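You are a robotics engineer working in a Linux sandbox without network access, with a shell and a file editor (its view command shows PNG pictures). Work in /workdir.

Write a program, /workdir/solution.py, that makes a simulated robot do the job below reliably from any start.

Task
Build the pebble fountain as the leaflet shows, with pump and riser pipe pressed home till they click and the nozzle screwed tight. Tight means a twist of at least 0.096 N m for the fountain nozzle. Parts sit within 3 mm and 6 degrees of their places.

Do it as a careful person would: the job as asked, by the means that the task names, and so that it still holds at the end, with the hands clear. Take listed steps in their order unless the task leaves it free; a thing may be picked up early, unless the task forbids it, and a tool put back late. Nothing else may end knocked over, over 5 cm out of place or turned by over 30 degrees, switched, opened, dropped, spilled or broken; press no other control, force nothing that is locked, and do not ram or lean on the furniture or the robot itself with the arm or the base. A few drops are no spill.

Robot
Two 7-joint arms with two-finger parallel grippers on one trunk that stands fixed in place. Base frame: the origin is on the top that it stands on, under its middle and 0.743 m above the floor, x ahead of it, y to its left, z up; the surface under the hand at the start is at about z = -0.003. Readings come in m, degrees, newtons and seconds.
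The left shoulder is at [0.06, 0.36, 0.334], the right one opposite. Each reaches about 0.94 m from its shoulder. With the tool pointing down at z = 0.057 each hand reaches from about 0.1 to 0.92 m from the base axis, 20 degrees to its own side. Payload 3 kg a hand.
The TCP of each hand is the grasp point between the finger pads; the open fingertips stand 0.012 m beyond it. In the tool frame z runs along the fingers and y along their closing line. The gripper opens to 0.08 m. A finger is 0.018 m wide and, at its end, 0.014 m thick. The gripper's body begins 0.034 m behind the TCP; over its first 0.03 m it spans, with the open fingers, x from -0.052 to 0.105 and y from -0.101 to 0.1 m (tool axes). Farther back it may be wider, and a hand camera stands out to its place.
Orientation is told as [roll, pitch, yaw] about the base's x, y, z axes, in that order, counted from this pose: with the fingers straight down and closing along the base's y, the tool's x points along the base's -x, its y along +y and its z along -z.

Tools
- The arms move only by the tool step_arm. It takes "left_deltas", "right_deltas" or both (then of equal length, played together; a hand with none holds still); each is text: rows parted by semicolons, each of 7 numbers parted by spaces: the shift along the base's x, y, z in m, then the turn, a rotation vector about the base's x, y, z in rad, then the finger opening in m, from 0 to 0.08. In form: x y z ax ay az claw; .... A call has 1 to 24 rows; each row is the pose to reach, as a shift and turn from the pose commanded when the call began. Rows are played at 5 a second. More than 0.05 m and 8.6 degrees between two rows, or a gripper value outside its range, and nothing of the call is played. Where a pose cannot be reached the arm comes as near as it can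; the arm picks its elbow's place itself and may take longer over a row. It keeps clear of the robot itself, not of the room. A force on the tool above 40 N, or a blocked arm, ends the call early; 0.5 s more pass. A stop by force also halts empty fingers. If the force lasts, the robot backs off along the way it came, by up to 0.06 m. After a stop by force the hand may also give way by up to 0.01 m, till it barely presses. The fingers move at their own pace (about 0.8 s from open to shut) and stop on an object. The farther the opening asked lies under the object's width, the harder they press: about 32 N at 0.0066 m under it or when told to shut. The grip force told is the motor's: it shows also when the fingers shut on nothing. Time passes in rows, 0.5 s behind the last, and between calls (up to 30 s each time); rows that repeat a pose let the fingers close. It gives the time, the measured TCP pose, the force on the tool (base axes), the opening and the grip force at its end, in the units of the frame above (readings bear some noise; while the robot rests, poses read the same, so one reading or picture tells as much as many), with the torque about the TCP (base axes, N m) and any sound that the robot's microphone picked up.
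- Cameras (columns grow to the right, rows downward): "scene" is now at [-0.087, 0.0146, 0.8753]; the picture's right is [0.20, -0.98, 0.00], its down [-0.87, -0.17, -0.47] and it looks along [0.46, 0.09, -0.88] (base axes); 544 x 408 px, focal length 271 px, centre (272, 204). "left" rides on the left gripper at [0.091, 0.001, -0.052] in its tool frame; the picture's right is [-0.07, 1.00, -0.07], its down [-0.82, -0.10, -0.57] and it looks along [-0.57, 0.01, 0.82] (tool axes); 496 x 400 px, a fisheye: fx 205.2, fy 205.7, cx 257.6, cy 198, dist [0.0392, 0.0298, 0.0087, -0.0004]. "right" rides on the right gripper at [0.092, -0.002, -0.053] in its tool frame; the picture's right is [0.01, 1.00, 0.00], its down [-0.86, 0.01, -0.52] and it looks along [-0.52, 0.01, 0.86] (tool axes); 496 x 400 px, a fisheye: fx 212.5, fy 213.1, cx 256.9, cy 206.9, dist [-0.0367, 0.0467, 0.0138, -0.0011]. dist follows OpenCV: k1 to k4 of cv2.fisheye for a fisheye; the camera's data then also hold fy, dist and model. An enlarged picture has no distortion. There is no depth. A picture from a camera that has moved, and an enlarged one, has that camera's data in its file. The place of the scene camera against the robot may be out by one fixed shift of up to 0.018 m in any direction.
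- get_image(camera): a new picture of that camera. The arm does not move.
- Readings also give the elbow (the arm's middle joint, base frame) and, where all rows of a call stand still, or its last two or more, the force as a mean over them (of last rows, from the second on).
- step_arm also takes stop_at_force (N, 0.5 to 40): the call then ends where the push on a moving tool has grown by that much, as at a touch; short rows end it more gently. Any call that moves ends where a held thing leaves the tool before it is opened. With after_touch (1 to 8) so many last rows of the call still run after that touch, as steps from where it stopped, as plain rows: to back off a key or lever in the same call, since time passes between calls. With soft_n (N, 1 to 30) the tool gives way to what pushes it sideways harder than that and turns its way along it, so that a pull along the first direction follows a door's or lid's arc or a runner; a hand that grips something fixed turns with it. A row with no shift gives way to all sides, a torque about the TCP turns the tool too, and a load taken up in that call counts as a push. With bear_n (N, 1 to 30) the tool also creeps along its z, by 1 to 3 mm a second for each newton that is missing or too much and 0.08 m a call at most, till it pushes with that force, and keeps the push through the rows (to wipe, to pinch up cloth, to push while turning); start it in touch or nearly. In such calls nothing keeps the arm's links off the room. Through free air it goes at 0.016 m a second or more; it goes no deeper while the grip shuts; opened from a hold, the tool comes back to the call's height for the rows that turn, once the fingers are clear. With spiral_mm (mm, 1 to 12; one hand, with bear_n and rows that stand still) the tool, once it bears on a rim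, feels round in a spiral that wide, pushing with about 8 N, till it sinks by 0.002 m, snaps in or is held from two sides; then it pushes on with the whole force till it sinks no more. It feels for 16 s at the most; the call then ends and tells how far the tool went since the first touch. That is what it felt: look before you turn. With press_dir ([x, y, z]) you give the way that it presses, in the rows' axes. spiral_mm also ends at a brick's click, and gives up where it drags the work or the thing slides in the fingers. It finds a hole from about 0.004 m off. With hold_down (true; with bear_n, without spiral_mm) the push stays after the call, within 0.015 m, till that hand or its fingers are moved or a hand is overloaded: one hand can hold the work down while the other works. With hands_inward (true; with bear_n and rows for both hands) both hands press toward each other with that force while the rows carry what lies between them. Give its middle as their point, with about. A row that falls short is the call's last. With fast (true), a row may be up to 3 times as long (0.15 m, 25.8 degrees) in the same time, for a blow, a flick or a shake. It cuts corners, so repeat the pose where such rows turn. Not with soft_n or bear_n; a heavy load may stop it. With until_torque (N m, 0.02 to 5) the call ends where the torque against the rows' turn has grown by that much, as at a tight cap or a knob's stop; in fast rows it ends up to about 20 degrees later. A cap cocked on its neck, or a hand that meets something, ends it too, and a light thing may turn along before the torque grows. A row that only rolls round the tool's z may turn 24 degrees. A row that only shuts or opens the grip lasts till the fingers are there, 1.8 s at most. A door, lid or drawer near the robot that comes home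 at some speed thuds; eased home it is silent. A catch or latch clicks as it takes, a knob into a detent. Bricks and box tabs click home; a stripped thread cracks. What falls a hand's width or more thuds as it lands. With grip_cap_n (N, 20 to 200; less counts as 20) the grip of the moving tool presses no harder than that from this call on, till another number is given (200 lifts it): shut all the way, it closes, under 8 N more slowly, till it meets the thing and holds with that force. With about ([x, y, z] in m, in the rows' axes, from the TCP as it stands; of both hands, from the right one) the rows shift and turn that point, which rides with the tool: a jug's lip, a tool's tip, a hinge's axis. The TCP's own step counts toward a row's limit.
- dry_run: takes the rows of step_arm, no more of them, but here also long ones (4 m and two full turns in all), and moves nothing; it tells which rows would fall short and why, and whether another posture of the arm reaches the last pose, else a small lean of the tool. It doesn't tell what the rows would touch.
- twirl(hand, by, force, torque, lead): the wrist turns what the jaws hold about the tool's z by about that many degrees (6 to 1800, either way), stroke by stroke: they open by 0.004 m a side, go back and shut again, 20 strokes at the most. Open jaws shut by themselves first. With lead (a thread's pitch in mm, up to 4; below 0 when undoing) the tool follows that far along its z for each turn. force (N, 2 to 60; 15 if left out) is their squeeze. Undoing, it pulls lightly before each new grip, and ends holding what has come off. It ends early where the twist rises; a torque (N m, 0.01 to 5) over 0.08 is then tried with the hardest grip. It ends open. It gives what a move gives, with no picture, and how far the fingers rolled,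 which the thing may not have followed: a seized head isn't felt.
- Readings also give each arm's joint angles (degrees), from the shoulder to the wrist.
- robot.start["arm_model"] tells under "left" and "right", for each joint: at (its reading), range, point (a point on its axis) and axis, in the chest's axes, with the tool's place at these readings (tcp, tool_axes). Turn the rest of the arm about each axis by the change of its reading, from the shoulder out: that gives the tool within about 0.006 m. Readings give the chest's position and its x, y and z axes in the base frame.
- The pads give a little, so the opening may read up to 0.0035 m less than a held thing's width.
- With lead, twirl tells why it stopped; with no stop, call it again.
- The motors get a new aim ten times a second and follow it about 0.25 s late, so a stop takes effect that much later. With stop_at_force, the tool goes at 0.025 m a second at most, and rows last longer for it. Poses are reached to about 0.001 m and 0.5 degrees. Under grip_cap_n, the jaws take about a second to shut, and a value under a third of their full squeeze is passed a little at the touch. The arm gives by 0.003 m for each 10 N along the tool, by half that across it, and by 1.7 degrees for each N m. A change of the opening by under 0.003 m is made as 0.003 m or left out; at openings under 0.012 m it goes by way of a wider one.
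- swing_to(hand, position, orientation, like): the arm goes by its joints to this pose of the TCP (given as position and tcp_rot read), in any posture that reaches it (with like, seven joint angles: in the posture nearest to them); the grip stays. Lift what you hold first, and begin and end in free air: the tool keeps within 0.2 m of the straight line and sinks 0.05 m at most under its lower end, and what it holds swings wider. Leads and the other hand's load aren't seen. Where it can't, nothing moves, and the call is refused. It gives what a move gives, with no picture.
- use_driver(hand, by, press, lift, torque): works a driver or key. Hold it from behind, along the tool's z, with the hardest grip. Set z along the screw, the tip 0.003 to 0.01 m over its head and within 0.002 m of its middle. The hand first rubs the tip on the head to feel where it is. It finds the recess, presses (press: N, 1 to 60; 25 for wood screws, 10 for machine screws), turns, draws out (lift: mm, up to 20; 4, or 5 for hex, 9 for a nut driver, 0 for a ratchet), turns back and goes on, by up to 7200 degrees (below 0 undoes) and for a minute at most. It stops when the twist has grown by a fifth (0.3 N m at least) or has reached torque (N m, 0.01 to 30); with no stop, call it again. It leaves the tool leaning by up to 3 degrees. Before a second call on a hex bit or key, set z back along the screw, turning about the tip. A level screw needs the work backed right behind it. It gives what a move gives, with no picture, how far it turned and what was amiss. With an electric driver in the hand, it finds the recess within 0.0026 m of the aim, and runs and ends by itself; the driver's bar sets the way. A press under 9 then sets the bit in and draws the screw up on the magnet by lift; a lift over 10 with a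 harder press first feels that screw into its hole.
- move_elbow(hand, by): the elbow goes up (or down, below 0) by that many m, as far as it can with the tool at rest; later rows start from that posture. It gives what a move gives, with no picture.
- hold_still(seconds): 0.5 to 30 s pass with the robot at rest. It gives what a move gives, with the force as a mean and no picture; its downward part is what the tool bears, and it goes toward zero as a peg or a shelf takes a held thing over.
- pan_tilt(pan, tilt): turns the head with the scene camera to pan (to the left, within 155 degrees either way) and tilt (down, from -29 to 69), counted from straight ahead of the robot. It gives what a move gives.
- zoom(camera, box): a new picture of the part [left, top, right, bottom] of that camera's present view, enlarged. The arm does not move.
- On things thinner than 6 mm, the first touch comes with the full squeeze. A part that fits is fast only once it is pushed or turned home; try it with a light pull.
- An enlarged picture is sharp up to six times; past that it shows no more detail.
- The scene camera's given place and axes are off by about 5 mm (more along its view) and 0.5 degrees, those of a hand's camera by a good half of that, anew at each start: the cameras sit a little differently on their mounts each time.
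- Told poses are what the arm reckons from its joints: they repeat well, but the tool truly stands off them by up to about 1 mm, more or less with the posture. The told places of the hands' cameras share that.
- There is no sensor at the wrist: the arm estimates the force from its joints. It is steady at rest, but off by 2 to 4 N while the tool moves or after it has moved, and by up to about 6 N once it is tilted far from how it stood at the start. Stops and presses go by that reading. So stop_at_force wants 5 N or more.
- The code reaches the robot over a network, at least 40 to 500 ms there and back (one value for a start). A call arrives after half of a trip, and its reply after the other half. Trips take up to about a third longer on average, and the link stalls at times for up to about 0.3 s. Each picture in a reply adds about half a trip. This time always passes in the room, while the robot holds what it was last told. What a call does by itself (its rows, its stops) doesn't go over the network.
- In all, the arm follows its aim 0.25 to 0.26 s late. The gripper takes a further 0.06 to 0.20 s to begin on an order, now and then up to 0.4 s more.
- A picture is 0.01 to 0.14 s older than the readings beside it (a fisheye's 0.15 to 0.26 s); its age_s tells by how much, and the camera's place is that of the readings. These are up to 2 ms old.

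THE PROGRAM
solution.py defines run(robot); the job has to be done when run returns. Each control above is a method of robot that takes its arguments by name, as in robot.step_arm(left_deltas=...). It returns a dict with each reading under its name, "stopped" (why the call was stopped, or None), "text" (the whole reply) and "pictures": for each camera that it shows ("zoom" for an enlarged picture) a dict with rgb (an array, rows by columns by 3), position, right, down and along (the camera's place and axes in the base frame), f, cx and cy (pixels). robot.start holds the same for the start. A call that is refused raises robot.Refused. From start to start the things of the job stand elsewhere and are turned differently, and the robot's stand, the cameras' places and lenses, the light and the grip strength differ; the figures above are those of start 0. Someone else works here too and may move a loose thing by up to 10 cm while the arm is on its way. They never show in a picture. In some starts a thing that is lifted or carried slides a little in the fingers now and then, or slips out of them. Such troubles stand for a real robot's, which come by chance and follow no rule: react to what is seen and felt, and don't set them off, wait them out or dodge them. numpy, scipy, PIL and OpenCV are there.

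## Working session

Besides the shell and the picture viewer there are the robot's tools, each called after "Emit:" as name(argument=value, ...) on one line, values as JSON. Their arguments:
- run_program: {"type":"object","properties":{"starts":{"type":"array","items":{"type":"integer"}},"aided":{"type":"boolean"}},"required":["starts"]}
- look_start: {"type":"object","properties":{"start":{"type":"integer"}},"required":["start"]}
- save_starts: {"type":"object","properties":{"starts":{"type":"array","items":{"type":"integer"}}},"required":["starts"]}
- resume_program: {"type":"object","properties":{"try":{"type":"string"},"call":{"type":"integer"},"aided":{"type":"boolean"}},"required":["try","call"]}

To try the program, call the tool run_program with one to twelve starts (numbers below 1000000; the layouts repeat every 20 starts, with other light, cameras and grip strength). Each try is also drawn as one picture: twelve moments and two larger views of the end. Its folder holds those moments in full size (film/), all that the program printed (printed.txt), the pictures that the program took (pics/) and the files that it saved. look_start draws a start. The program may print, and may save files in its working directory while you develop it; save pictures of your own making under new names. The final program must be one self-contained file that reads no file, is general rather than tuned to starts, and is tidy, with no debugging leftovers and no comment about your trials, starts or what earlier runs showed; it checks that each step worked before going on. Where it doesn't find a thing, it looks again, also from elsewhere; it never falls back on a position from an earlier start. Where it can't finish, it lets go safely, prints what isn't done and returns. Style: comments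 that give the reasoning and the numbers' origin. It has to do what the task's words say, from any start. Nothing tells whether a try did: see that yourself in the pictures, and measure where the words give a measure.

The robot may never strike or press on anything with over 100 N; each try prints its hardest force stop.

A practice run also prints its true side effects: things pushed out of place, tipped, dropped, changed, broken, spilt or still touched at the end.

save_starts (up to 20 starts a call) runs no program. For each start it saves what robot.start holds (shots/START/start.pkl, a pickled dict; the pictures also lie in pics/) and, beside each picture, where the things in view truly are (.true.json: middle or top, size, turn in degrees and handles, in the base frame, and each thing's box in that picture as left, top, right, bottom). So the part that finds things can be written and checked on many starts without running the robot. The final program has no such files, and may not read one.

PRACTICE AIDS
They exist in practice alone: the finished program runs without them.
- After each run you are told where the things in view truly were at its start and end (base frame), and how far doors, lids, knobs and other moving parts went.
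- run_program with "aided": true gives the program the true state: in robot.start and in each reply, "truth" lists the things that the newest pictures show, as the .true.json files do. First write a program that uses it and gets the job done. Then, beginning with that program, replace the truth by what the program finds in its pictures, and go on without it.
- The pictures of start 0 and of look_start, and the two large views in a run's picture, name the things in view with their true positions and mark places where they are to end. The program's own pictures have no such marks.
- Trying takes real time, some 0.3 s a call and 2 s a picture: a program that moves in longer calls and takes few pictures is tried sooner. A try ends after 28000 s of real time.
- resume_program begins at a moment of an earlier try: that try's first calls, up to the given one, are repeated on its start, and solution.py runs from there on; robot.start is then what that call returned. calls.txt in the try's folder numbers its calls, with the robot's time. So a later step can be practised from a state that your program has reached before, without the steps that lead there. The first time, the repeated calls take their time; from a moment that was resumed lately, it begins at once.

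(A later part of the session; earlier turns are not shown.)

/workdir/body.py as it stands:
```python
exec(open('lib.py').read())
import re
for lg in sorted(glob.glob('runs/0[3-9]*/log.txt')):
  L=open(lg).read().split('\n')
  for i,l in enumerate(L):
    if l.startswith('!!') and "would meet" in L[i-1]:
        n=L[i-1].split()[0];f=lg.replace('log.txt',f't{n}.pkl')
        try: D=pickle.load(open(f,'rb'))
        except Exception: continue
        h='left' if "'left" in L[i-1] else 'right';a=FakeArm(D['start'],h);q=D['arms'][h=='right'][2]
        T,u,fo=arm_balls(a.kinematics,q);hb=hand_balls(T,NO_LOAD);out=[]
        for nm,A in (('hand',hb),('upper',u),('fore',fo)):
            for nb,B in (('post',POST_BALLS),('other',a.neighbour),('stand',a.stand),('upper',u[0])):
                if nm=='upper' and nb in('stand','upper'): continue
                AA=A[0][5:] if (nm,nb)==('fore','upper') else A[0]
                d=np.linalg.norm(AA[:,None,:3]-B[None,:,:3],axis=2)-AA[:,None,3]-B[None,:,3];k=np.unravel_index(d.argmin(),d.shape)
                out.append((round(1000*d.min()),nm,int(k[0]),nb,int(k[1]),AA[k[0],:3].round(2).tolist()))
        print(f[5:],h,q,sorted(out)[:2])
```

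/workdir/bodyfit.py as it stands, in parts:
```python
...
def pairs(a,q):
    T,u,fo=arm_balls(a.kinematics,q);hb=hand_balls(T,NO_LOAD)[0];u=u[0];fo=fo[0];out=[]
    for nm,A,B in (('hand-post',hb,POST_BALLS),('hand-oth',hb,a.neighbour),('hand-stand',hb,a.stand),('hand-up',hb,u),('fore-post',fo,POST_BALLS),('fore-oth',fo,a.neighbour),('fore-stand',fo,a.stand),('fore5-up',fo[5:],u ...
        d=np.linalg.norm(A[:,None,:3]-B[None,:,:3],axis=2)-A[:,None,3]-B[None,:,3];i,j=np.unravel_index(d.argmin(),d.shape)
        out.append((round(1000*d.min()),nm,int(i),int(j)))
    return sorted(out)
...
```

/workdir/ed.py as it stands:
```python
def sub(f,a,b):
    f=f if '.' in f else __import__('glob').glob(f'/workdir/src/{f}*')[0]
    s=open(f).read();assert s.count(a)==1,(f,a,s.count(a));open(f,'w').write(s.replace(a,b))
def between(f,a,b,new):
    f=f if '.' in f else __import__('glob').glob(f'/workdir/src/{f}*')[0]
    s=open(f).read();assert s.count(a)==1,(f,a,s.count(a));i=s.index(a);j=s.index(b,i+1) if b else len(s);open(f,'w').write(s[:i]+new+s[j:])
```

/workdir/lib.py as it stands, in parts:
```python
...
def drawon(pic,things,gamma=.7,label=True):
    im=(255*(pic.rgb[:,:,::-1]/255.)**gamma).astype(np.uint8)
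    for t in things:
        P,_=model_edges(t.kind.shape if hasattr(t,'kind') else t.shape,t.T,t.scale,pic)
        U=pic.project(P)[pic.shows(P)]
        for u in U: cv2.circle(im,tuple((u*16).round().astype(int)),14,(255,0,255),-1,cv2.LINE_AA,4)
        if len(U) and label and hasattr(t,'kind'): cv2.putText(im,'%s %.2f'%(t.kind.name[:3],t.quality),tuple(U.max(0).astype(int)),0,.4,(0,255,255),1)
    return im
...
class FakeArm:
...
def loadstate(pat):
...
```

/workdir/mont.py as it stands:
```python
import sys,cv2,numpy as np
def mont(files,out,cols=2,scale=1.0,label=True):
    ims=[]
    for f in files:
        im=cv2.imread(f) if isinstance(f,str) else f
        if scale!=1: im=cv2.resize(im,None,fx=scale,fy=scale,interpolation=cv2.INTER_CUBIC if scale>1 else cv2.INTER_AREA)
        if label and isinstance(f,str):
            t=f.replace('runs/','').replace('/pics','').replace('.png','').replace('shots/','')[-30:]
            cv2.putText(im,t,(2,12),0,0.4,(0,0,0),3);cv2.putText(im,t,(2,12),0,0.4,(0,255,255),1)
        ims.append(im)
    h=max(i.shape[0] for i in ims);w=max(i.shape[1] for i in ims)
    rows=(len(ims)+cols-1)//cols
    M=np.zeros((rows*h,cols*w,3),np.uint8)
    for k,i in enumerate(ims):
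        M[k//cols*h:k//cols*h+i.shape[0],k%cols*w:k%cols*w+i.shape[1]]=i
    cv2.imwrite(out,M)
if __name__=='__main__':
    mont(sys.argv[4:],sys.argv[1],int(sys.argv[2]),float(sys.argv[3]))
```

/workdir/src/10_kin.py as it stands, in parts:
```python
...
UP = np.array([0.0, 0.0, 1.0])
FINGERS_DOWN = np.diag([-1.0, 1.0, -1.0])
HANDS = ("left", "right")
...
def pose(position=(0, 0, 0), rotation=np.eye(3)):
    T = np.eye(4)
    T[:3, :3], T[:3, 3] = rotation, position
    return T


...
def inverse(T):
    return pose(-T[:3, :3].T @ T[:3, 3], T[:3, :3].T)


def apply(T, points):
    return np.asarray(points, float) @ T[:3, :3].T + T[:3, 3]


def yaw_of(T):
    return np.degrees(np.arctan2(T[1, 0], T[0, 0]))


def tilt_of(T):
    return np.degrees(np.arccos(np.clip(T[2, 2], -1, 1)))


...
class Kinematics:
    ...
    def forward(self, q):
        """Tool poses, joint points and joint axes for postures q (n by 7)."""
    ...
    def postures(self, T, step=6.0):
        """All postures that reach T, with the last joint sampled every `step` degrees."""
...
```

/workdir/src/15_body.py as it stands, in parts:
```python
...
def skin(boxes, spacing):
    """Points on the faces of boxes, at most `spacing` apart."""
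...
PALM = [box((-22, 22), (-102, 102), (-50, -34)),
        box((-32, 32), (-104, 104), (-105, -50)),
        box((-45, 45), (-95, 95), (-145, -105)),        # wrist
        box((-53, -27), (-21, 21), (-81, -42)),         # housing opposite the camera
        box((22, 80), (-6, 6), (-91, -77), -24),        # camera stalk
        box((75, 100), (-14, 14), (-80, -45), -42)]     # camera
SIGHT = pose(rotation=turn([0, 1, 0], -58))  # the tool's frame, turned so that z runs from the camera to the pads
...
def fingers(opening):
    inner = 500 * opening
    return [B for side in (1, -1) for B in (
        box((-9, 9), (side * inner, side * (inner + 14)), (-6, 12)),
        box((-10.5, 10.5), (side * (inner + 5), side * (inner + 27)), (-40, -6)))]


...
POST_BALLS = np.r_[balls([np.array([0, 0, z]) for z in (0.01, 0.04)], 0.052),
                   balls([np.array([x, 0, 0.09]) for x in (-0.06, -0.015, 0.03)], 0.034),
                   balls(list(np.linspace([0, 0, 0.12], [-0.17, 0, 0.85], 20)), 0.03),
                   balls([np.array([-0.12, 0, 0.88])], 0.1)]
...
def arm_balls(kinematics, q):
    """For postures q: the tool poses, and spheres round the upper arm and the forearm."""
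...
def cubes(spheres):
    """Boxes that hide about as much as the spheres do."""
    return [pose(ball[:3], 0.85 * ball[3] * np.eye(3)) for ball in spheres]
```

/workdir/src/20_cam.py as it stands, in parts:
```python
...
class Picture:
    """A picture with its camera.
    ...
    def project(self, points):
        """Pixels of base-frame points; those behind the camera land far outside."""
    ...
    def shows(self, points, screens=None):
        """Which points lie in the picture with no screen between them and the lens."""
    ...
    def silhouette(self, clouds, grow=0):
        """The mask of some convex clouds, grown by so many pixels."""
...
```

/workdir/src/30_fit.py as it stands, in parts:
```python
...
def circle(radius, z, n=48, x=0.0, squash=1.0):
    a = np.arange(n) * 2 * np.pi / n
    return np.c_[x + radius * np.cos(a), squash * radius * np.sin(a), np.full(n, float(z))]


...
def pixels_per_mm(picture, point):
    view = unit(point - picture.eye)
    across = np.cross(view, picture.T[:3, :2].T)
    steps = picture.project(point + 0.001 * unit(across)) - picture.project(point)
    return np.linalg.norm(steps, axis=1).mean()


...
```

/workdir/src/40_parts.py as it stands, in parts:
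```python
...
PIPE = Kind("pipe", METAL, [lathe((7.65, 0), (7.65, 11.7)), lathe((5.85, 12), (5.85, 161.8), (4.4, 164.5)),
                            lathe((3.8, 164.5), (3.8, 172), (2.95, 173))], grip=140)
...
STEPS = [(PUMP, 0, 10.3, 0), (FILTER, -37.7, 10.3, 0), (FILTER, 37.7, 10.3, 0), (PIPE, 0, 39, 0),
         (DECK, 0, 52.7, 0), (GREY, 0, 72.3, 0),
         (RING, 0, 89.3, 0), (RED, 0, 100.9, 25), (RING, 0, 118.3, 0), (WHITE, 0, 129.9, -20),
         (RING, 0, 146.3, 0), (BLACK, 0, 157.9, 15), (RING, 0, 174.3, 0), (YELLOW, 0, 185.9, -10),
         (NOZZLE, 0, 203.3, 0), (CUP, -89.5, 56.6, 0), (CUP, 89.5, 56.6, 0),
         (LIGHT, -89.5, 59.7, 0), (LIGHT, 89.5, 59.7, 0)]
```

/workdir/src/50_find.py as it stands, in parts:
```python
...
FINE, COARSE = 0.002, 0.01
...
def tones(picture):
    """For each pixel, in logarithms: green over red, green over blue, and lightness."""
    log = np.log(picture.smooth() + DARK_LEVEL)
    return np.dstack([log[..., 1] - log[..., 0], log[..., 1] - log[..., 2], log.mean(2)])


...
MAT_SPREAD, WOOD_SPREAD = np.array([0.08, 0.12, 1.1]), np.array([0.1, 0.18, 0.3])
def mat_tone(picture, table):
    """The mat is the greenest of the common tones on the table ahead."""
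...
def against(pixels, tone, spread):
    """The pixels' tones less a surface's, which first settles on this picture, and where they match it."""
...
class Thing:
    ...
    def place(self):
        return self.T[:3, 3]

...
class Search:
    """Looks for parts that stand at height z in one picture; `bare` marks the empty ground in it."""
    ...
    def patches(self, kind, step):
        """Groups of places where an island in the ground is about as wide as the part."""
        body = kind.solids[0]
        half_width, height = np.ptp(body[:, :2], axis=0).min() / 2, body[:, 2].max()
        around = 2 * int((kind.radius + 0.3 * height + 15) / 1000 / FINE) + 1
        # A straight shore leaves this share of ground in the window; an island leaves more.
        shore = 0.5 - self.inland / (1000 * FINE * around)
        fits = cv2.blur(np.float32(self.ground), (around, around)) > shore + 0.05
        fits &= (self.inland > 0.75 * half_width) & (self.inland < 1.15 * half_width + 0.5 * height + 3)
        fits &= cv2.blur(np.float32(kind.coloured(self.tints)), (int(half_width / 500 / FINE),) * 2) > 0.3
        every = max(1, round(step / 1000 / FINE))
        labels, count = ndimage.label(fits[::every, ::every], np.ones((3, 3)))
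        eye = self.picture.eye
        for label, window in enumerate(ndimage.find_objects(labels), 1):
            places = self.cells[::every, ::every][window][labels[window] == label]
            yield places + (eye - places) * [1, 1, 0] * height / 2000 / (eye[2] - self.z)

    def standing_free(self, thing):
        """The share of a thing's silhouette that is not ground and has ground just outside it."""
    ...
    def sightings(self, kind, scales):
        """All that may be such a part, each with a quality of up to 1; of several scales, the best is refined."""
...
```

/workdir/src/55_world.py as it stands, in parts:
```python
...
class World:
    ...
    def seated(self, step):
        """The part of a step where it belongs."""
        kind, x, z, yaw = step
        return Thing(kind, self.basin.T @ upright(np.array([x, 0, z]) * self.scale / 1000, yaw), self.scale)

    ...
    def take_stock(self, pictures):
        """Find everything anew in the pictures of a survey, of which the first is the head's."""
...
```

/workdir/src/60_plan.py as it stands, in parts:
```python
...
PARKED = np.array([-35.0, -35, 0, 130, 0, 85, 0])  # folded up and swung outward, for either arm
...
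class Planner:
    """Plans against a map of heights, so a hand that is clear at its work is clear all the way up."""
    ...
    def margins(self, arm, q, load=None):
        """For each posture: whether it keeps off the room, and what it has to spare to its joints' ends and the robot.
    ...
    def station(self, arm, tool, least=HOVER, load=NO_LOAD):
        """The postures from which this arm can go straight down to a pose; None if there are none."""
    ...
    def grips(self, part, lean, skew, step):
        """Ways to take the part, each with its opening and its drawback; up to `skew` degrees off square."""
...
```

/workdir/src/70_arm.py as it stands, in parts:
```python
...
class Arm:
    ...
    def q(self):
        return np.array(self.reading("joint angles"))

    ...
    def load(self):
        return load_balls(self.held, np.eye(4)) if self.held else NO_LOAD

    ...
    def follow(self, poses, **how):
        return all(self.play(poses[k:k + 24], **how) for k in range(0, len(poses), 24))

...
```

```bash
cd /workdir && ./py body.py | grep 043; cat > tmp/x.py <<'E'
from lib import *
for pat in sorted(glob.glob('runs/043*78/t*.pkl'))[1:3]:
    W,A=loadstate(pat[5:-4]);seat=W.seated(STEPS[W.done])
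    for a in A: a.q=PARKED
    for part in [t for t in W.loose if t.kind.whole is seat.kind]:
        print(pat,part.kind.name,part.place*1000,yaw_of(part.T),part.quality,A[1].kinematics.shoulder*1000)
        pl=Planner(W,A,part)
        for lean in (0, 10, -10, 20, -20, 30, -30, 45):
            G=list(pl.grips(part,lean,90,5));print('lean',lean,len(G),end=' ')
            for a in A:
                S=[(s,g) for s,g in ((pl.station(a,g[0]),g) for g in G) if s]
                if S:
                    s,g=min(S,key=lambda s:s[0].strain+s[1][2]);q=a.kinematics.follow(s.postures[0],-s.rise*UP);sp=pl.margins(a,q)[1][0];sp2=pl.margins(a,s.postures[0])[1][0]
                    print('|',a.hand,len(S),'strain %.1f+%.1f yaw %.0f'%(s.strain,g[2],yaw_of(s.tool)),'spare %.0f@%d %.0f@%d'%(1000*sp.min(),sp.argmin(),1000*sp2.min(),sp2.argmin()),q[0].round(),end=' ')
            print()
    break
E
./py tmp/x.py; R=runs/043_start78; ./py mont.py tmp/a.png 3 1.0 $R/film/11*.png $R/pics/$(ls $R/pics | grep _left.png | tail -1) $R/film/09*.png
```

```text
043_start78/t420.pkl left [ 45.   31.6  34.7 125.2  51.6  36.2  49.3] [(36, 'hand', 0, 'other', 3, [0.15, -0.25, 0.14]), (42, 'fore', 5, 'other', 7, [0.14, -0.16, 0.32])]
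043_start78/t478.pkl left [ 45.5  31.   32.5 122.3  49.1  39.3  51. ] [(39, 'fore', 5, 'other', 7, [0.16, -0.17, 0.33]), (41, 'hand', 0, 'other', 3, [0.17, -0.26, 0.16])]
043_start78/t540.pkl left [ 30.6  39.   47.4 123.2  31.7  31.6  61. ] [(43, 'hand', 0, 'other', 3, [0.18, -0.27, 0.15]), (55, 'fore', 5, 'other', 7, [0.16, -0.15, 0.32])]
043_start78/t600.pkl left [ 36.1  35.6  41.9 122.7  41.4  34.3  56.4] [(45, 'hand', 0, 'other', 3, [0.18, -0.27, 0.15]), (48, 'fore', 5, 'other', 7, [0.16, -0.16, 0.33])]
runs/043_start78/t420.pkl red pebble [  89.29 -220.24   -9.7 ] -11.081467292997269 0.7312206925485144 [  59.9 -360.   334. ]
lean 0 34 
lean 10 34 
lean -10 34 
lean 20 34 
lean -20 34 
lean 30 34 | left 2 strain 10.2+4.0 yaw -151 spare -7@2 -7@1 [ 67.  40.  18. 119.  54.  21.  58.] 
lean -30 28 | left 2 strain 6.5+4.0 yaw 29 spare -7@2 -6@2 [ 34.  55.  44. 122. -22.  12. -68.] 
lean 45 34 | left 4 strain 3.2+4.0 yaw -151 spare 4@2 3@1 [ 43.  49.  38. 119.  54.  21.  46.] 
```

View /workdir/tmp/a.png

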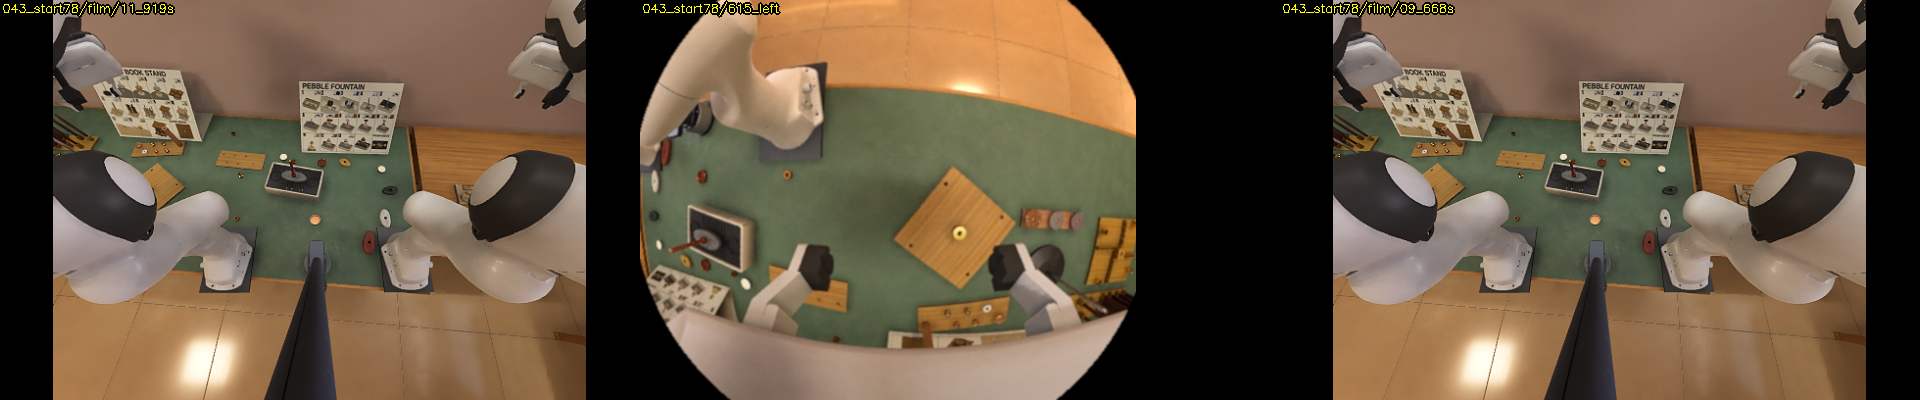

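```bash
cd /workdir && cat e5.py bodyfit.py; ./py bodyfit.py | tail -70 | cut -c1-150
```

```text
import json,time,pickle
def run(robot):
    t0=time.time();job=Job(robot)
    for _ in range(3):
        try: job.survey();break
        except Trouble as t: print(t)
    W=job.world;rng=np.random.default_rng(int(1e4*abs(W.basin.place[1])));OUT=[];bad=0
    start={k:v for k,v in robot.start.items() if k!='pictures'}
    def nearest(arm,q):
        T,u,fo=arm_balls(arm.kinematics,q);hb=hand_balls(T,NO_LOAD)[0];u=u[0];fo=fo[0];out=[]
        for n,(A,B) in enumerate(((hb,POST_BALLS),(hb,arm.neighbour),(hb,arm.stand),(hb,u),(fo,POST_BALLS),(fo,arm.neighbour),(fo,arm.stand),(fo[5:],u[:2]))):
            d=np.linalg.norm(A[:,None,:3]-B[None,:,:3],axis=2)-A[:,None,3]-B[None,:,3];i,j=np.unravel_index(d.argmin(),d.shape)
            out.append((d.min(),n,unit(B[j,:3]-A[i,:3])))
        return min(out,key=first)
    n=0
    while time.time()-t0<1500:
        arm=job.arms[n//12%2];pl=job.planner();want=rng.choice([0,1,1,1,2,2,3,4,5,6,7]);st=None
        for _ in range(150):
            c=[0,0] if want in(0,4) else arm.neighbour[2,:2] if want in(1,5) else arm.stand[2,:2]
            a=rng.uniform(-2,2);r=rng.uniform(.07,.3);lean=rng.choice([0,0,10,-10,20,-20,30,-30,45,45])
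            T=pose([c[0]+r*np.cos(a),c[1]+r*np.sin(a),W.table+rng.choice([.022,.022,.04,.1])],tool_axes(rng.uniform(0,360),lean))
            if pl.lift_needed(T,.08)>0: continue
            s=pl.station(arm,T,.01)
            if not s: continue
            g,k,d=nearest(arm,arm.kinematics.follow(s.postures[0],-s.rise*UP))
            d=unit(d*[1,1,0])
            if k==want and (.02 if k==0 else .036)<g<.055 and all(pl.lift_needed(shifted(T,d*x),o)==0 for x in(.02,.04,.06) for o in (.03,.08)): st=s;break
        if not st: continue
        n+=1;arm.opening=rng.choice([.03,.03,.08])
        try:
            arm.visit(pl,st);arm.move(T)
        except Trouble as t: bad+=1;continue
        free=arm.q;d=unit(nearest(arm,arm.q)[2]*[1,1,0])
        arm.glide(shifted(T,.068*d),.003,stop_at_force=10)
        why=[v for k,v in job.rig.readings.items() if 'reach' in k]
        OUT.append((arm.hand,free,arm.q,arm.width,[a.q for a in job.arms],why,job.rig.readings['stopped']))
        pickle.dump((start,OUT),open('body.pkl','wb'))
        arm.glide(T,.01);arm.failures.clear()
    print(len(OUT),bad)
from lib import *
from collections import defaultdict
S=[]
for f in glob.glob('runs/042*/body.pkl'):
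    start,OUT=pickle.load(open(f,'rb'));A={h:FakeArm(start,h) for h in HANDS}
    for h,free,q,w,qs,why,stopped in OUT:
        if stopped and __name__=='__main__': print(f[5:16],h,stopped[:90],A[h].kinematics.forward(q)[0][0,:3,3])
        why=why[0] if why else ''
        S.append((A[h],q,w,'body' if 'body' in why else 'other' if 'other' in why else 'self' if 'meet' in why else ''))
        S.append((A[h],free,w,''))
def pairs(a,q):
    T,u,fo=arm_balls(a.kinematics,q);hb=hand_balls(T,NO_LOAD)[0];u=u[0];fo=fo[0];out=[]
    for nm,A,B in (('hand-post',hb,POST_BALLS),('hand-oth',hb,a.neighbour),('hand-stand',hb,a.stand),('hand-up',hb,u),('fore-post',fo,POST_BALLS),('fore-oth',fo,a.neighbour),('fore-stand',fo,a.stand),('fore5-up',fo[5:],u[:2]),('up-post',u,POST_BALLS)):
        d=np.linalg.norm(A[:,None,:3]-B[None,:,:3],axis=2)-A[:,None,3]-B[None,:,3];i,j=np.unravel_index(d.argmin(),d.shape)
        out.append((round(1000*d.min()),nm,int(i),int(j)))
    return sorted(out)
if __name__=='__main__':
    R=defaultdict(lambda:([],[]))
    for a,q,w,why in S:
        P=pairs(a,q)
        if why: R[P[0][1:]][0].append(P[0][0])
        for p in P[bool(why):]: R[p[1:]][1].append(p[0])
    for k in sorted(R):
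        if R[k][0] or min(R[k][1])<20: print(*k,sorted(R[k][0]),'free',min(R[k][1],default=''))
fore-post 14 8 [-24] free 27
fore-post 14 9 [] free -21
fore-stand 5 3 [] free 9
fore-stand 5 5 [] free 10
fore-stand 6 5 [7, 18] free 6
fore-stand 7 5 [] free -3
fore-stand 8 5 [] free 11
fore-stand 14 3 [17] free 28
fore-stand 14 4 [32, 38] free 
fore-stand 14 5 [1, 13, 15, 23] free 21
fore5-up 2 0 [-22, -18, -4, 5, 8] free -22
fore5-up 2 1 [-14, 8, 15] free -53
fore5-up 3 0 [-7, -5, -4, 11, 13, 17] free -54
fore5-up 3 1 [-27, -21, 13] free -22
fore5-up 9 0 [11, 11, 14, 16, 17, 19, 19, 19, 23, 36] free 15
fore5-up 9 1 [7, 9, 14, 17, 18, 19, 20, 24, 39] free 7
hand-oth 0 0 [25] free 38
hand-oth 0 2 [16, 16, 16, 18, 20, 20, 21, 21, 23, 23, 25, 25, 25, 25, 27, 27, 28, 28, 28, 29, 31, 33] free 22
hand-oth 0 3 [21, 23, 24, 24, 25, 25, 25, 26, 27, 27, 27, 29, 30, 30, 30, 32, 34] free 25
hand-oth 4 0 [22, 27, 33] free 46
hand-oth 4 1 [26] free 56
hand-oth 4 2 [19, 19, 20, 21, 22, 22, 22, 22, 25, 26, 26, 27, 29, 30, 31] free 17
hand-oth 4 3 [21, 22, 23, 23, 23, 25, 25, 26, 29, 29, 29, 31, 32] free 18
hand-oth 5 3 [26] free 35
hand-oth 7 3 [35] free 22
hand-oth 8 2 [21, 26, 27, 30, 31, 32, 33, 34, 35, 35] free 21
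hand-oth 8 3 [28] free 33
hand-oth 10 2 [24, 26, 26, 26, 27, 29, 29, 29, 29, 30, 30, 31, 31, 31, 31, 32] free 23
hand-oth 10 3 [-2, -1, -1, -1, 0, 21, 23, 24, 24, 24, 25, 25] free 16
hand-oth 10 4 [-6, 6, 11, 19, 25, 26, 27, 47] free 33
hand-oth 11 0 [30] free 130
hand-post 0 2 [-29] free 29
hand-post 0 4 [-28] free -41
hand-post 0 6 [-26] free -23
hand-post 4 1 [-7] free 0
hand-post 4 4 [-31] free -41
hand-post 4 6 [-26, -16] free -30
hand-post 5 6 [] free 5
hand-post 6 4 [] free 10
hand-post 7 6 [] free -26
hand-post 8 1 [-19] free 13
hand-post 8 2 [-14] free 
hand-post 8 3 [] free -5
hand-post 8 4 [-26] free -28
hand-post 8 5 [] free -17
hand-post 8 6 [-24] free -14
hand-post 10 1 [-10] free -12
hand-post 10 4 [-45, -37, -22, -22, -21, -19] free -39
hand-post 10 5 [-22] free 12
hand-post 10 6 [] free 8
hand-post 11 1 [] free 0
hand-post 11 4 [-25, -24] free -17
hand-post 12 4 [-27, -16] free 26
hand-stand 0 1 [3, 4, 6, 8, 12, 18] free 25
hand-stand 0 2 [15, 15, 16, 17, 18, 18, 19, 19, 20, 20, 21, 22, 22, 22, 24, 25, 25, 26, 26, 27, 30, 32] free 32
hand-stand 0 3 [11, 26, 26, 32, 34] free 23
hand-stand 4 0 [29] free 46
hand-stand 4 1 [9, 9, 13, 15, 16] free 12
hand-stand 4 2 [14, 15, 18, 19, 21, 22, 25, 26, 27, 27, 28, 29, 30, 30] free 20
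hand-stand 4 3 [16, 16, 18, 22, 22, 22, 23, 25, 26, 29] free 15
hand-stand 5 2 [23] free 50
hand-stand 5 3 [24] free 20
hand-stand 7 3 [15, 20] free 18
hand-stand 7 5 [] free 17
hand-stand 8 0 [] free 12
hand-stand 8 2 [18, 22, 23, 27, 30, 32, 32] free 29
hand-stand 10 0 [7] free 37
hand-stand 10 1 [20] free 19
hand-stand 10 2 [17, 20, 20, 21, 22, 23, 24, 27, 27, 27, 29, 30, 31] free 27
hand-stand 10 3 [-1, 22, 23, 23, 24, 25, 26, 26, 27, 28, 28] free 21
```

```bash
cd /workdir && cat > tmp/x.py <<'E'
from bodyfit import *
def desc(a,q):
    T=a.kinematics.forward(q)[0][0];c=a.neighbour[3,:3]*[1,1,0];P=apply(T,skin(PALM+fingers(.08),.005))-c;r=np.hypot(P[:,0],P[:,1]);k=r.argmin()
    return 'rmin %.0f az %.0f z %.0f local %s lean %.0f'%(1000*r[k],np.degrees(np.arctan2(abs(P[k,1]),P[k,0])),1000*P[k,2],(1000*apply(inverse(T),P[k]+c)).round(),180-tilt_of(T))
for f in sorted(glob.glob('runs/043*78/t*.pkl'))[1:]:
    W,A=loadstate(f[5:-4]);print(pairs(A[0],A[0].q)[:5],desc(A[0],A[0].q),A[1].q)
for a,q,w,why in S:
    P=pairs(a,q)
    if why and P[0][1]=='hand-oth' and P[0][3]==3 and P[0][2]<8: print(why,a.hand,w,P[0],desc(a,q))
for a,q,w,why in S:
    P=pairs(a,q)
    if why and P[0][1]=='fore-oth': print(why[0],P[0][0],*P[0][2:],end=' | ')
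E
./py tmp/x.py
```

```text
[(36, 'hand-oth', 0, 3), (42, 'fore-oth', 5, 7), (67, 'hand-post', 4, 4), (130, 'fore-post', 6, 7), (222, 'fore5-up', 5, 0)] rmin 95 az 48 z 134 local [  22. -102.  -34.] lean 45 [-33.9 -35.2  -0.8 130.2  -0.4  84.8   0.5]
[(39, 'fore-oth', 5, 7), (41, 'hand-oth', 0, 3), (92, 'hand-post', 4, 4), (155, 'fore-post', 6, 7), (227, 'up-post', 0, 10)] rmin 100 az 35 z 148 local [  22. -102.  -34.] lean 45 [-34.2 -34.7  -0.7 129.7  -0.3  85.3   0.1]
[(43, 'hand-oth', 0, 3), (55, 'fore-oth', 5, 7), (96, 'hand-post', 4, 4), (161, 'fore-post', 11, 8), (220, 'up-post', 0, 10)] rmin 104 az 31 z 143 local [  22. -102.  -34.] lean 44 [-33.7 -35.1  -1.  130.1  -0.5  85.    0.4]
[(45, 'hand-oth', 0, 3), (48, 'fore-oth', 5, 7), (95, 'hand-post', 4, 4), (158, 'fore-post', 6, 4), (222, 'up-post', 0, 10)] rmin 106 az 60 z 101 local [  9. -54.  12.] lean 45 [-33.9 -35.   -0.7 130.   -0.7  85.1   0.5]
body left 0.0797 (21, 'hand-oth', 4, 3) rmin 100 az 57 z 107 local [-32. 104. -50.] lean 45
body left 0.0797 (23, 'hand-oth', 4, 3) rmin 90 az 29 z 146 local [ -32.  104. -105.] lean 45
body right 0.0801 (30, 'hand-oth', 0, 3) rmin 93 az 55 z 153 local [  32. -104.  -50.] lean 30
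other left 0.0299 (22, 'hand-oth', 4, 3) rmin 101 az 32 z 129 local [ 17. 104. -50.] lean 30
body left 0.0299 (31, 'hand-oth', 4, 3) rmin 96 az 46 z 154 local [ 32. 104. -50.] lean 30
body left 0.0299 (32, 'hand-oth', 4, 3) rmin 97 az 55 z 151 local [ 32. 104. -50.] lean 45
body right 0.0797 (26, 'hand-oth', 0, 3) rmin 99 az 45 z 199 local [  32. -104. -105.] lean 0
body left 0.0303 (24, 'hand-oth', 0, 3) rmin 100 az 54 z 187 local [  17. -104. -105.] lean 20
body right 0.0299 (34, 'hand-oth', 0, 3) rmin 94 az 48 z 133 local [  22. -102.  -34.] lean 45
body right 0.08 (27, 'hand-oth', 0, 3) rmin 98 az 19 z 149 local [  32. -104.  -50.] lean 10
body right 0.0302 (25, 'hand-oth', 0, 3) rmin 101 az 59 z 149 local [  22. -104.  -50.] lean 30
body right 0.0302 (27, 'hand-oth', 0, 3) rmin 98 az 60 z 145 local [  32. -104.  -50.] lean 0
body left 0.0301 (27, 'hand-oth', 0, 3) rmin 95 az 6 z 154 local [ -32. -104.  -50.] lean 30
other left 0.0301 (26, 'hand-oth', 4, 3) rmin 101 az 48 z 175 local [-32. 104. -75.] lean 20
body left 0.0294 (29, 'hand-oth', 4, 3) rmin 97 az 32 z 198 local [  32.  104. -105.] lean 0
body right 0.0299 (25, 'hand-oth', 4, 3) rmin 99 az 51 z 198 local [ -32.  104. -105.] lean 0
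body right 0.0299 (30, 'hand-oth', 0, 3) rmin 92 az 95 z 152 local [  32. -104.  -50.] lean 30
body left 0.0299 (29, 'hand-oth', 4, 3) rmin 91 az 28 z 147 local [ 32. 104. -50.] lean 10
body left 0.0302 (26, 'hand-oth', 5, 3) rmin 76 az 44 z 154 local [ -45.  -95. -145.] lean 20
body right 0.0299 (23, 'hand-oth', 0, 3) rmin 96 az 14 z 151 local [  32. -104.  -50.] lean 45
body right 0.0299 (35, 'hand-oth', 7, 3) rmin 93 az 45 z 102 local [ -45.   95. -145.] lean 45
body left 0.0799 (24, 'hand-oth', 0, 3) rmin 103 az 38 z 120 local [ -12. -104.  -50.] lean 45
body right 0.0799 (25, 'hand-oth', 0, 3) rmin 100 az 38 z 169 local [ -32. -104.  -70.] lean 30
body left 0.0799 (23, 'hand-oth', 4, 3) rmin 91 az 18 z 144 local [ -32.  104. -105.] lean 45
body left 0.0304 (32, 'hand-oth', 0, 3) rmin 93 az 36 z 152 local [ -32. -104.  -50.] lean 30
body right 0.0299 (21, 'hand-oth', 0, 3) rmin 99 az 43 z 110 local [ -32. -104.  -55.] lean 45
body right 0.0799 (30, 'hand-oth', 0, 3) rmin 91 az 80 z 151 local [  32. -104.  -50.] lean 20
body right 0.0799 (23, 'hand-oth', 4, 3) rmin 96 az 69 z 166 local [ -27.  104. -100.] lean 30
body left 0.0304 (29, 'hand-oth', 0, 3) rmin 91 az 62 z 148 local [ -32. -104.  -50.] lean 10
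body left 0.0304 (25, 'hand-oth', 0, 3) rmin 101 az 63 z 197 local [  17. -104. -105.] lean 0
body right 0.0799 (25, 'hand-oth', 4, 3) rmin 100 az 73 z 147 local [ 27. 104. -50.] lean 45
body left 0.0295 (29, 'hand-oth', 4, 3) rmin 91 az 80 z 149 local [ 32. 104. -50.] lean 20
o 14 5 4 | b 14 7 7 | b 15 6 6 | b 37 6 3 | o 29 6 6 | b 15 6 6 | o 13 5 7 | o 11 14 7 | o 6 6 5 | b 14 8 6 | b 46 5 3 | o 7 6 6 | o 25 6 6 | o 11 5 7 | b 7 5 5 | o 15 6 6 | b 33 6 6 | o 14 6 6 | b 19 14 6 | b 29 14 6 | b 17 5 7 | o 22 11 7 | o 7 5 7 | b 22 14 7 | o 6 14 7 | o 18 5 7 | b 19 14 6 | o 20 14 7 | o 10 6 6 | o 13 5 7 | b 28 14 6 | o 15 14 7 | o 19 5 7 | o 20 5 7 | b 18 7 7 | o 10 6 4 | b 18 6 6 | o 3 6 6 | o 15 5 7 | o 23 5 7 | o 9 5 7 | b 5 7 7 | b 18 6 6 | b 17 6 6 | b 19 14 7 | o 24 5 7 | o -9 7 7 | b 13 8 6 | o 7 6 5 | 
```

```bash
cd /workdir && cat >> lib.py <<'E'
import json,os
def loadpics(run,lo,hi,W):
    "survey pictures of a run, from its pics folder"
    D=pickle.load(open(glob.glob(f'runs/{run}/s*.pkl')[0],'rb'));st=D['start'];A=[FakeArm(st,h) for h in HANDS];out=[];br={}
    for h in HANDS:
        tool=pose(st[h+'_position'],Rotation.from_euler('xyz',st[h+'_tcp_rot'],degrees=True).as_matrix()@FINGERS_DOWN);br[h]=Picture(st['pictures'][h],tool@SIGHT).bracket
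    for f in sorted(glob.glob(f'runs/{run}/pics/*.png'),key=lambda f:int(os.path.basename(f).split('_')[0])):
        n,key=os.path.basename(f)[:-4].split('_')
        if key!='zoom': cam=key
        if not lo<=int(n)<=hi: continue
        d=json.load(open(f[:-3]+'json'));d['rgb']=cv2.imread(f)[:,:,::-1];car=None if cam=='scene' else Picture(d).T@inverse(br[cam])
        sc=cubes(POST_BALLS[:-1])
        for a in A:
            T,u,fo=arm_balls(a.kinematics,PARKED);sc+=cubes(a.stand)
            sc+=[car@inverse(SIGHT)@B for B in PALM+fingers(.08)] if a.hand==cam else cubes(np.r_[u[0],fo[0]])+[T[0]@B for B in PALM+fingers(.08)]
        p=Picture(d,car,W.mounts[cam],sc,key!='zoom');p.n=n
        if p.whole: tone=mat_tone(p,W.table)
        p.tints,p.bare=against(tones(p),tone,MAT_SPREAD);out.append(p)
    return out
E
cat > tmp/x.py <<'E'
from lib import *
W,A=loadstate('043*91/t285');W.fallen={PIPE};W.mistaken=[]
P=loadpics('043*91',296,321,W);t=time.time();W.take_stock(P);print(time.time()-t,W.board.place,yaw_of(W.board.T))
S=sorted([t for t in W.all if t.kind.whole is PIPE],key=lambda t:-t.quality)[:10]
for t in S: print(t.kind is PIPE,t.place*1000,'%.0f %.2f'%(yaw_of(t.T),t.quality),t.pic.n)
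c=np.array([.48,.58,0]);ims=[]
for p in P:
    if not p.whole and p.shows(c[None])[0]: ims.append(cv2.getRectSubPix(drawon(p,[t for t in W.all if t.pic is p and t.kind.whole is PIPE]),(300,300),tuple(p.project(c))))
mont(ims,'tmp/a.png',4,1.3)
E
./py tmp/x.py
```

```text
30.369109630584717 [ 0.46  0.4  -0.01] 84.68484973186915
False [-70.05 201.99  -7.49] 88 0.23 299
False [ 557.5  -432.84   -7.49] 158 0.17 301
True [ 75.35 245.06  -7.49] -0 0.17 299
False [544.16 -97.23  -7.49] 90 0.17 302
False [ -81.27 -106.89   -7.49] -88 0.17 298
True [ 75.16 245.07  -7.49] -0 0.16 300
False [ 134.48 -267.54   -7.49] 1 0.16 298
True [549.56 -44.26  -7.49] -0 0.15 303
True [464.88  40.66  -7.49] 0 0.15 308
False [ 144.47 -267.58   -7.49] 1 0.13 297
```

View /workdir/tmp/a.png

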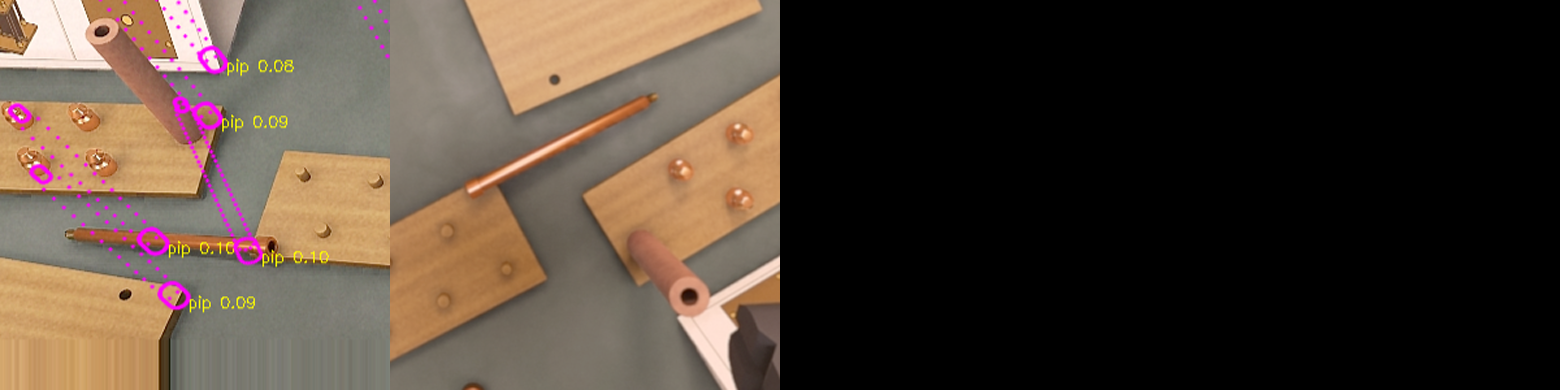

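```bash
cd /workdir && cat > tmp/e.py <<'E'
from ed import *
sub('50','''        around = 2 * int((kind.radius + 0.3 * height + 15) / 1000 / FINE) + 1
''','''        around = 2 * int((min(kind.radius, 3 * half_width) + 0.3 * height + 15) / 1000 / FINE) + 1
''')
E
./py tmp/e.py; ./py tmp/x.py | head -5; sed -n 1,176p src/30_fit.py
```

```text
31.222254753112793 [ 0.46  0.4  -0.01] 84.68484973186915
False [440.01 609.25  -7.49] 85 0.26 304
False [337.33 439.05  -7.49] 90 0.18 299
False [336.94 439.14  -7.49] 90 0.17 300
True [ 75.35 245.06  -7.49] -0 0.17 299


# ---------------------------------------------------------------- edge models

def circle(radius, z, n=48, x=0.0, squash=1.0):
    a = np.arange(n) * 2 * np.pi / n
    return np.c_[x + radius * np.cos(a), squash * radius * np.sin(a), np.full(n, float(z))]


def rectangle(hx, hy, z, x=0.0):
    return np.array([[x + hx, hy, z], [x - hx, hy, z], [x - hx, -hy, z], [x + hx, -hy, z]], float)


def lathe(*profile):
    return np.concatenate([circle(r, z) for r, z in profile])


def slab(hx, hy, low, high, x=0.0, y=0.0):
    return np.r_[rectangle(hx, hy, low, x), rectangle(hx, hy, high, x)] + [0, y, 0]


def rounded_box(hx, hy, low, high, corner, fillet):
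    arc = [(corner - fillet * (1 - np.cos(a)), fillet * (1 - np.sin(a))) for a in np.radians([0, 30, 60, 90])]
    post = np.concatenate([circle(r, z, 12) for r, drop in arc for z in (low + drop, high - drop)])
    return (rectangle(hx - corner, hy - corner, 0)[:, None] + post).reshape(-1, 3)


def along_loop(corners, n, view=np.zeros(3)):
    """n points on a closed polygon, evenly spaced as seen along `view`, with its directions there."""
    sides = np.roll(corners, -1, 0) - corners
    lengths = np.linalg.norm(sides - np.outer(sides @ view, view), axis=1)
    ends = np.cumsum(lengths)
    at = (np.arange(n) + 0.5) * ends[-1] / n
    i = np.searchsorted(ends, at)
    return corners[i] + sides[i] * (1 - (ends[i] - at) / lengths[i])[:, None], unit(sides[i])


def outline(cloud, n=64):
    """The silhouette of a convex cloud, as a function of the eye's place."""
    middle = cloud.mean(0)

    def edges(eye):
        view = unit(middle - eye)
        c = (cloud - eye) @ np.c_[np.linalg.svd(view[None])[2][1:].T, view]
        hull = cv2.convexHull(np.float32(1000 * c[:, :2] / c[:, 2:]), returnPoints=False)
        return along_loop(cloud[hull[:, 0]], n, view)
    return edges


def rim(corners, n=32, side=0):
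    """A level edge: all of it, or only where its outside (1) or inside (-1) faces the eye."""
    points, directions = along_loop(corners, n)

    def edges(eye):
        keep = side * np.sum(np.cross(directions, UP) * (eye - points), 1) >= 0
        return points[keep], directions[keep]
    return edges


def only(edges, test):
    """The edges at those points x, y, z that pass the test."""
    def some(eye):
        points, directions = edges(eye)
        return points[test(*points.T)], directions[test(*points.T)]
    return some


def line(a, b):
    """A straight edge, less its corners."""
    points = np.linspace(a, b, int(np.linalg.norm(b - a)))[1:-1]
    return lambda eye: (points, np.tile(unit(b - a), (len(points), 1)))


def fingertips(opening):
    """The edges of the dark pads and their white backs, in the tool's frame, as the hand's camera sees them."""
    edges = np.array([[[8.75, 9.2, 8.8], [8.75, 9.3, -5.3]], [[8.75, 13.8, 9.3], [8.75, 14.15, -5.4]],
                      [[8.75, 8, -5.5], [-8.75, 8.3, -5.2]], [[-8.75, 8.3, -5.2], [-8.75, 0, -5.2]],
                      [[-8.75, 0, -5.2], [-8.75, 0, 1.4]], [[6.7, 0, 11.4], [6.7, 13, 11.4]]]) + [0, 500 * opening, 0]
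    return [line(*edge * [1, side, 1]) for edge in edges for side in (1, -1)]


def model_edges(shape, T, scale, picture):
    """Points and directions, in the base frame, of a shape (a list of edges in mm) at pose T."""
    size = scale / 1000
    found = [edges(apply(inverse(T), picture.eye) / size) for edges in shape]
    points, directions = (np.concatenate(x) for x in zip(*found))
    return apply(T, points * size), directions @ T[:3, :3].T


def edge_pixels(picture, points, directions):
    pixels = picture.project(points)
    tangents = unit(picture.project(points + 1e-4 * directions) - pixels)
    return pixels, tangents[..., ::-1] * [1, -1]


def pixels_per_mm(picture, point):
    view = unit(point - picture.eye)
    across = np.cross(view, picture.T[:3, :2].T)
    steps = picture.project(point + 0.001 * unit(across)) - picture.project(point)
    return np.linalg.norm(steps, axis=1).mean()


def seek_edges(picture, image, pixels, normals, reach):
    """Along each normal, the offset (px) and contrast of the best edge within about `reach` px."""
    steps = np.arange(-int(2 * reach) - 2, int(2 * reach) + 3.0)
    line = pixels[:, None] + steps[:, None] * normals[:, None]
    tangents = (normals[:, ::-1] * [1, -1])[:, None]
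    profile = sum(picture.sample(line + k * tangents, image) for k in (-2, 0, 2)) / 3
    slope = np.linalg.norm((profile[:, 2:] - profile[:, :-2]) @ OPPONENT.T, axis=2)
    before, here, after = slope[:, :-2], slope[:, 1:-1], slope[:, 2:]
    steps = steps[2:-2]
    worth = here * (here >= before) * (here >= after) / (profile[:, 2:-2].mean(2) + DARK_LEVEL)
    pick = np.arange(len(pixels)), np.argmax(np.sqrt(worth) * np.exp(-0.5 * (steps / reach) ** 2), 1)
    bend = np.maximum(2 * here[pick] - before[pick] - after[pick], 1e-6)
    return steps[pick[1]] + np.clip((after[pick] - before[pick]) / (2 * bend), -1, 1), worth[pick]


def nudged(T, by):
    """T shifted by by[:3] (mm) and turned about its own origin by by[3:6] (degrees)."""
    return pose(T[:3, 3] + by[:3] / 1000, from_rotvec(np.radians(by[3:6])) @ T[:3, :3])


def doubt(across=0.0, height=0.0, tilt=0.0, yaw=0.0, size=0.0, mount=(0.0, 0.0, 0.0)):
    """How far a first guess may be out, in mm, degrees and percent; for the mount: shift, aim and roll."""
    return np.r_[across, across, height, tilt, tilt, yaw, size, np.repeat(mount, (3, 2, 1))] + 1e-5


class Fit:
    """A shape laid onto the edges in some pictures, by robust least squares.

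    `reach` (mm) is how far from the first guess edges are sought; it narrows round by round.
    `support` is the share of the shape's visible edges that the pictures then bear out.
    """

    def __init__(self, shape, pictures, T, scale, sigma, reach=3.0):
        self.shape, self.pictures = shape, pictures
        images = [picture.smooth() for picture in pictures]
        mounts = [picture.mount for picture in pictures]
        x = np.zeros(len(sigma))
        reaches = np.r_[reach, np.geomspace(reach, 0.3, 2 + int(2.5 * np.log(reach / 0.3))), 0.3]
        for k, reach in enumerate(np.r_[reaches, 0.3]):
            self.T, self.scale = nudged(T, x), scale * (1 + x[6] / 100)
            for picture, mount in zip(pictures, mounts):
                picture.remount(nudged(mount, x[7:]))
            parts = [self.equations(*pair, reach) for pair in zip(pictures, images)]
            J, miss, contrast = (np.concatenate(column) for column in zip(*parts))
            if k == len(reaches):
                break
            step = np.zeros(len(x))
            for spread in (4.0, 2.0, 1.0, 1.0):
                weight = (contrast / (contrast + 0.05)) ** 2 / (spread + (miss - J @ step) ** 2)
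                normal = J.T @ (weight[:, None] * J) + np.diag(sigma ** -2.0)
                step = np.linalg.solve(normal, J.T @ (weight * miss) - x / sigma**2)
            x += step
        self.moved = x
        self.seen = len(miss) / sum(len(model_edges(shape, self.T, 1, picture)[0]) for picture in pictures)
        self.support = np.sum((contrast > 0.03) & (abs(miss) < 2.5)) / max(len(miss), 20)
        self.closeness = np.sum((contrast > 0.03) / (1 + miss**2)) / max(len(miss), 20)

    def equations(self, picture, image, reach):
        """For each edge point: how the unknowns move it, how far off it lies, and its contrast."""
        points, directions = model_edges(self.shape, self.T, self.scale, picture)
        pixels, normals = edge_pixels(picture, points, directions)
        seen = picture.shows(points)
        if not seen.any():
            return np.zeros((0, 13)), np.zeros(0), np.zeros(0)
        points, pixels, normals = points[seen], pixels[seen], normals[seen]
        reach = max(1.5, reach * pixels_per_mm(picture, points.mean(0)))
        miss, contrast = seek_edges(picture, image, pixels, normals, reach)
        moved = picture.project(points[:, None] + 1e-4 * np.eye(3)) - pixels[:, None]
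        slope = 10 * np.sum(moved * normals[:, None], 2)  # px for each mm of shift
        arm, ray = (1000 * (points - T[:3, 3]) for T in (self.T, picture.carrier))
        axes = picture.carrier[:3, :3]
        J = np.c_[slope, np.radians(np.cross(arm, slope)), np.sum(arm * slope, 1) / 100,
                  -slope @ axes, -np.radians(np.cross(ray, slope)) @ axes]
        return J / (0.3 * reach), miss / (0.3 * reach), contrast
```

```bash
cd /workdir && cat > tmp/x.py <<'E'
from lib import *
W,A=loadstate('043*91/t285');W.fallen={PIPE};W.mistaken=[];K=PIPE.sides[0];c=np.array([.44,.6,0]);ims=[]
for lo,hi in((266,292),(296,321),(325,355)):
  for p in loadpics('043*91',lo,hi,W):
    if not p.whole and p.shows(c[None])[0]:
        S=Search(p,p.bare,W.table);pa=[x for x in S.patches(K,3)];near=[len(x) for x in pa if np.linalg.norm(x-c,axis=1).min()<.03]
        F=S.sightings(K,[W.scale]);print(p.n,'%.2f'%pixels_per_mm(p,c),len(pa),near,[(t.place[:2].round(3).tolist(),round(t.quality,2),round(S.standing_free(t),2)) for t in F])
        im=drawon(p,F);im[p.bare]//=2;ims.append(cv2.getRectSubPix(im,(300,300),tuple(p.project(c))))
mont(ims,'tmp/a.png',6,1)
E
./py tmp/x.py | sed 's/np.float64//g'
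```

```text
274 1.06 12 [118] [([0.572, 0.817], (0.08), (0.13)), ([0.495, 0.582], (0.12), (0.37)), ([0.425, 0.769], (0.08), (0.32)), ([0.545, 0.581], (0.12), (0.31)), ([0.44, 0.609], (0.26), (0.85))]
292 0.94 0 [] []
304 1.06 12 [113] [([0.622, 0.595], (0.11), (0.37)), ([0.495, 0.581], (0.12), (0.37)), ([0.545, 0.581], (0.12), (0.31)), ([0.417, 0.762], (0.07), (0.29)), ([0.44, 0.609], (0.26), (0.85))]
321 0.94 0 [] []
333 1.06 12 [113] [([0.572, 0.817], (0.07), (0.13)), ([0.495, 0.583], (0.14), (0.37)), ([0.545, 0.581], (0.12), (0.31)), ([0.425, 0.771], (0.08), (0.25)), ([0.44, 0.609], (0.27), (0.85))]
350 0.97 0 [] []
```

View /workdir/tmp/a.png

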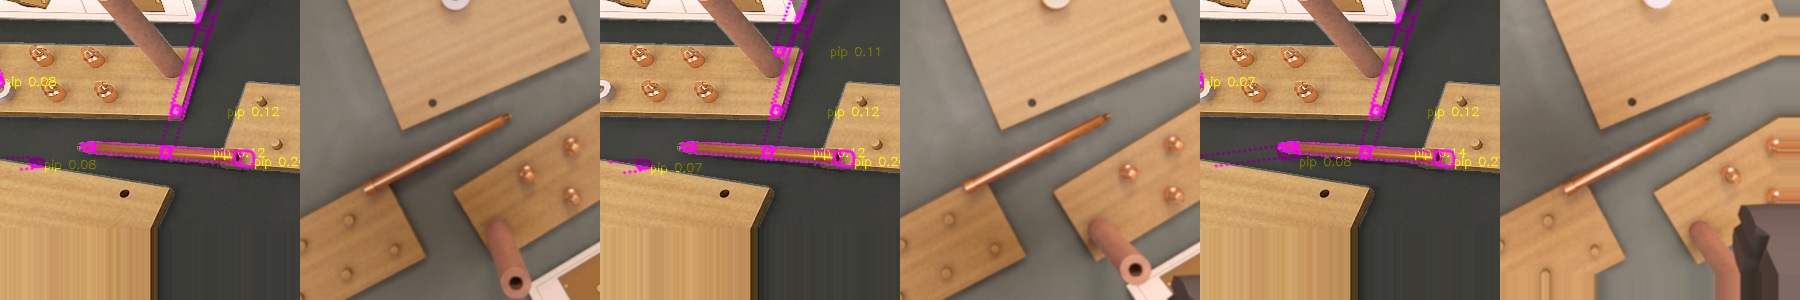

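```bash
cd /workdir && cat > tmp/x.py <<'E'
from lib import *
W,A=loadstate('043*91/t285');ims=[]
for p in loadpics('043*91',277,292,W):
    if p.whole: print(p.n,mat_tone(p,W.table))
    im=p.rgb[:,:,::-1].copy();im[p.bare]//=2;ims.append(cv2.resize(im,(330,280)))
print(np.median(tones(p)[p.silhouette([np.array([.3,.55,0])+circle(.01,0)])],0),np.median(tones(p)[p.silhouette([np.array([.475,.6,0])+circle(.005,0)])],0))
mont(ims[2:],'tmp/a.png',6,1)
E
./py tmp/x.py | sed 's/np.float64//g'
```

```text
277 [0.06 0.13 4.48]
281 [0.05 0.13 4.57]
286 [0.01 0.22 4.47]
291 [0.01 0.23 4.47]
[-0.07  0.1   4.64] [-0.11  0.13  4.02]
```

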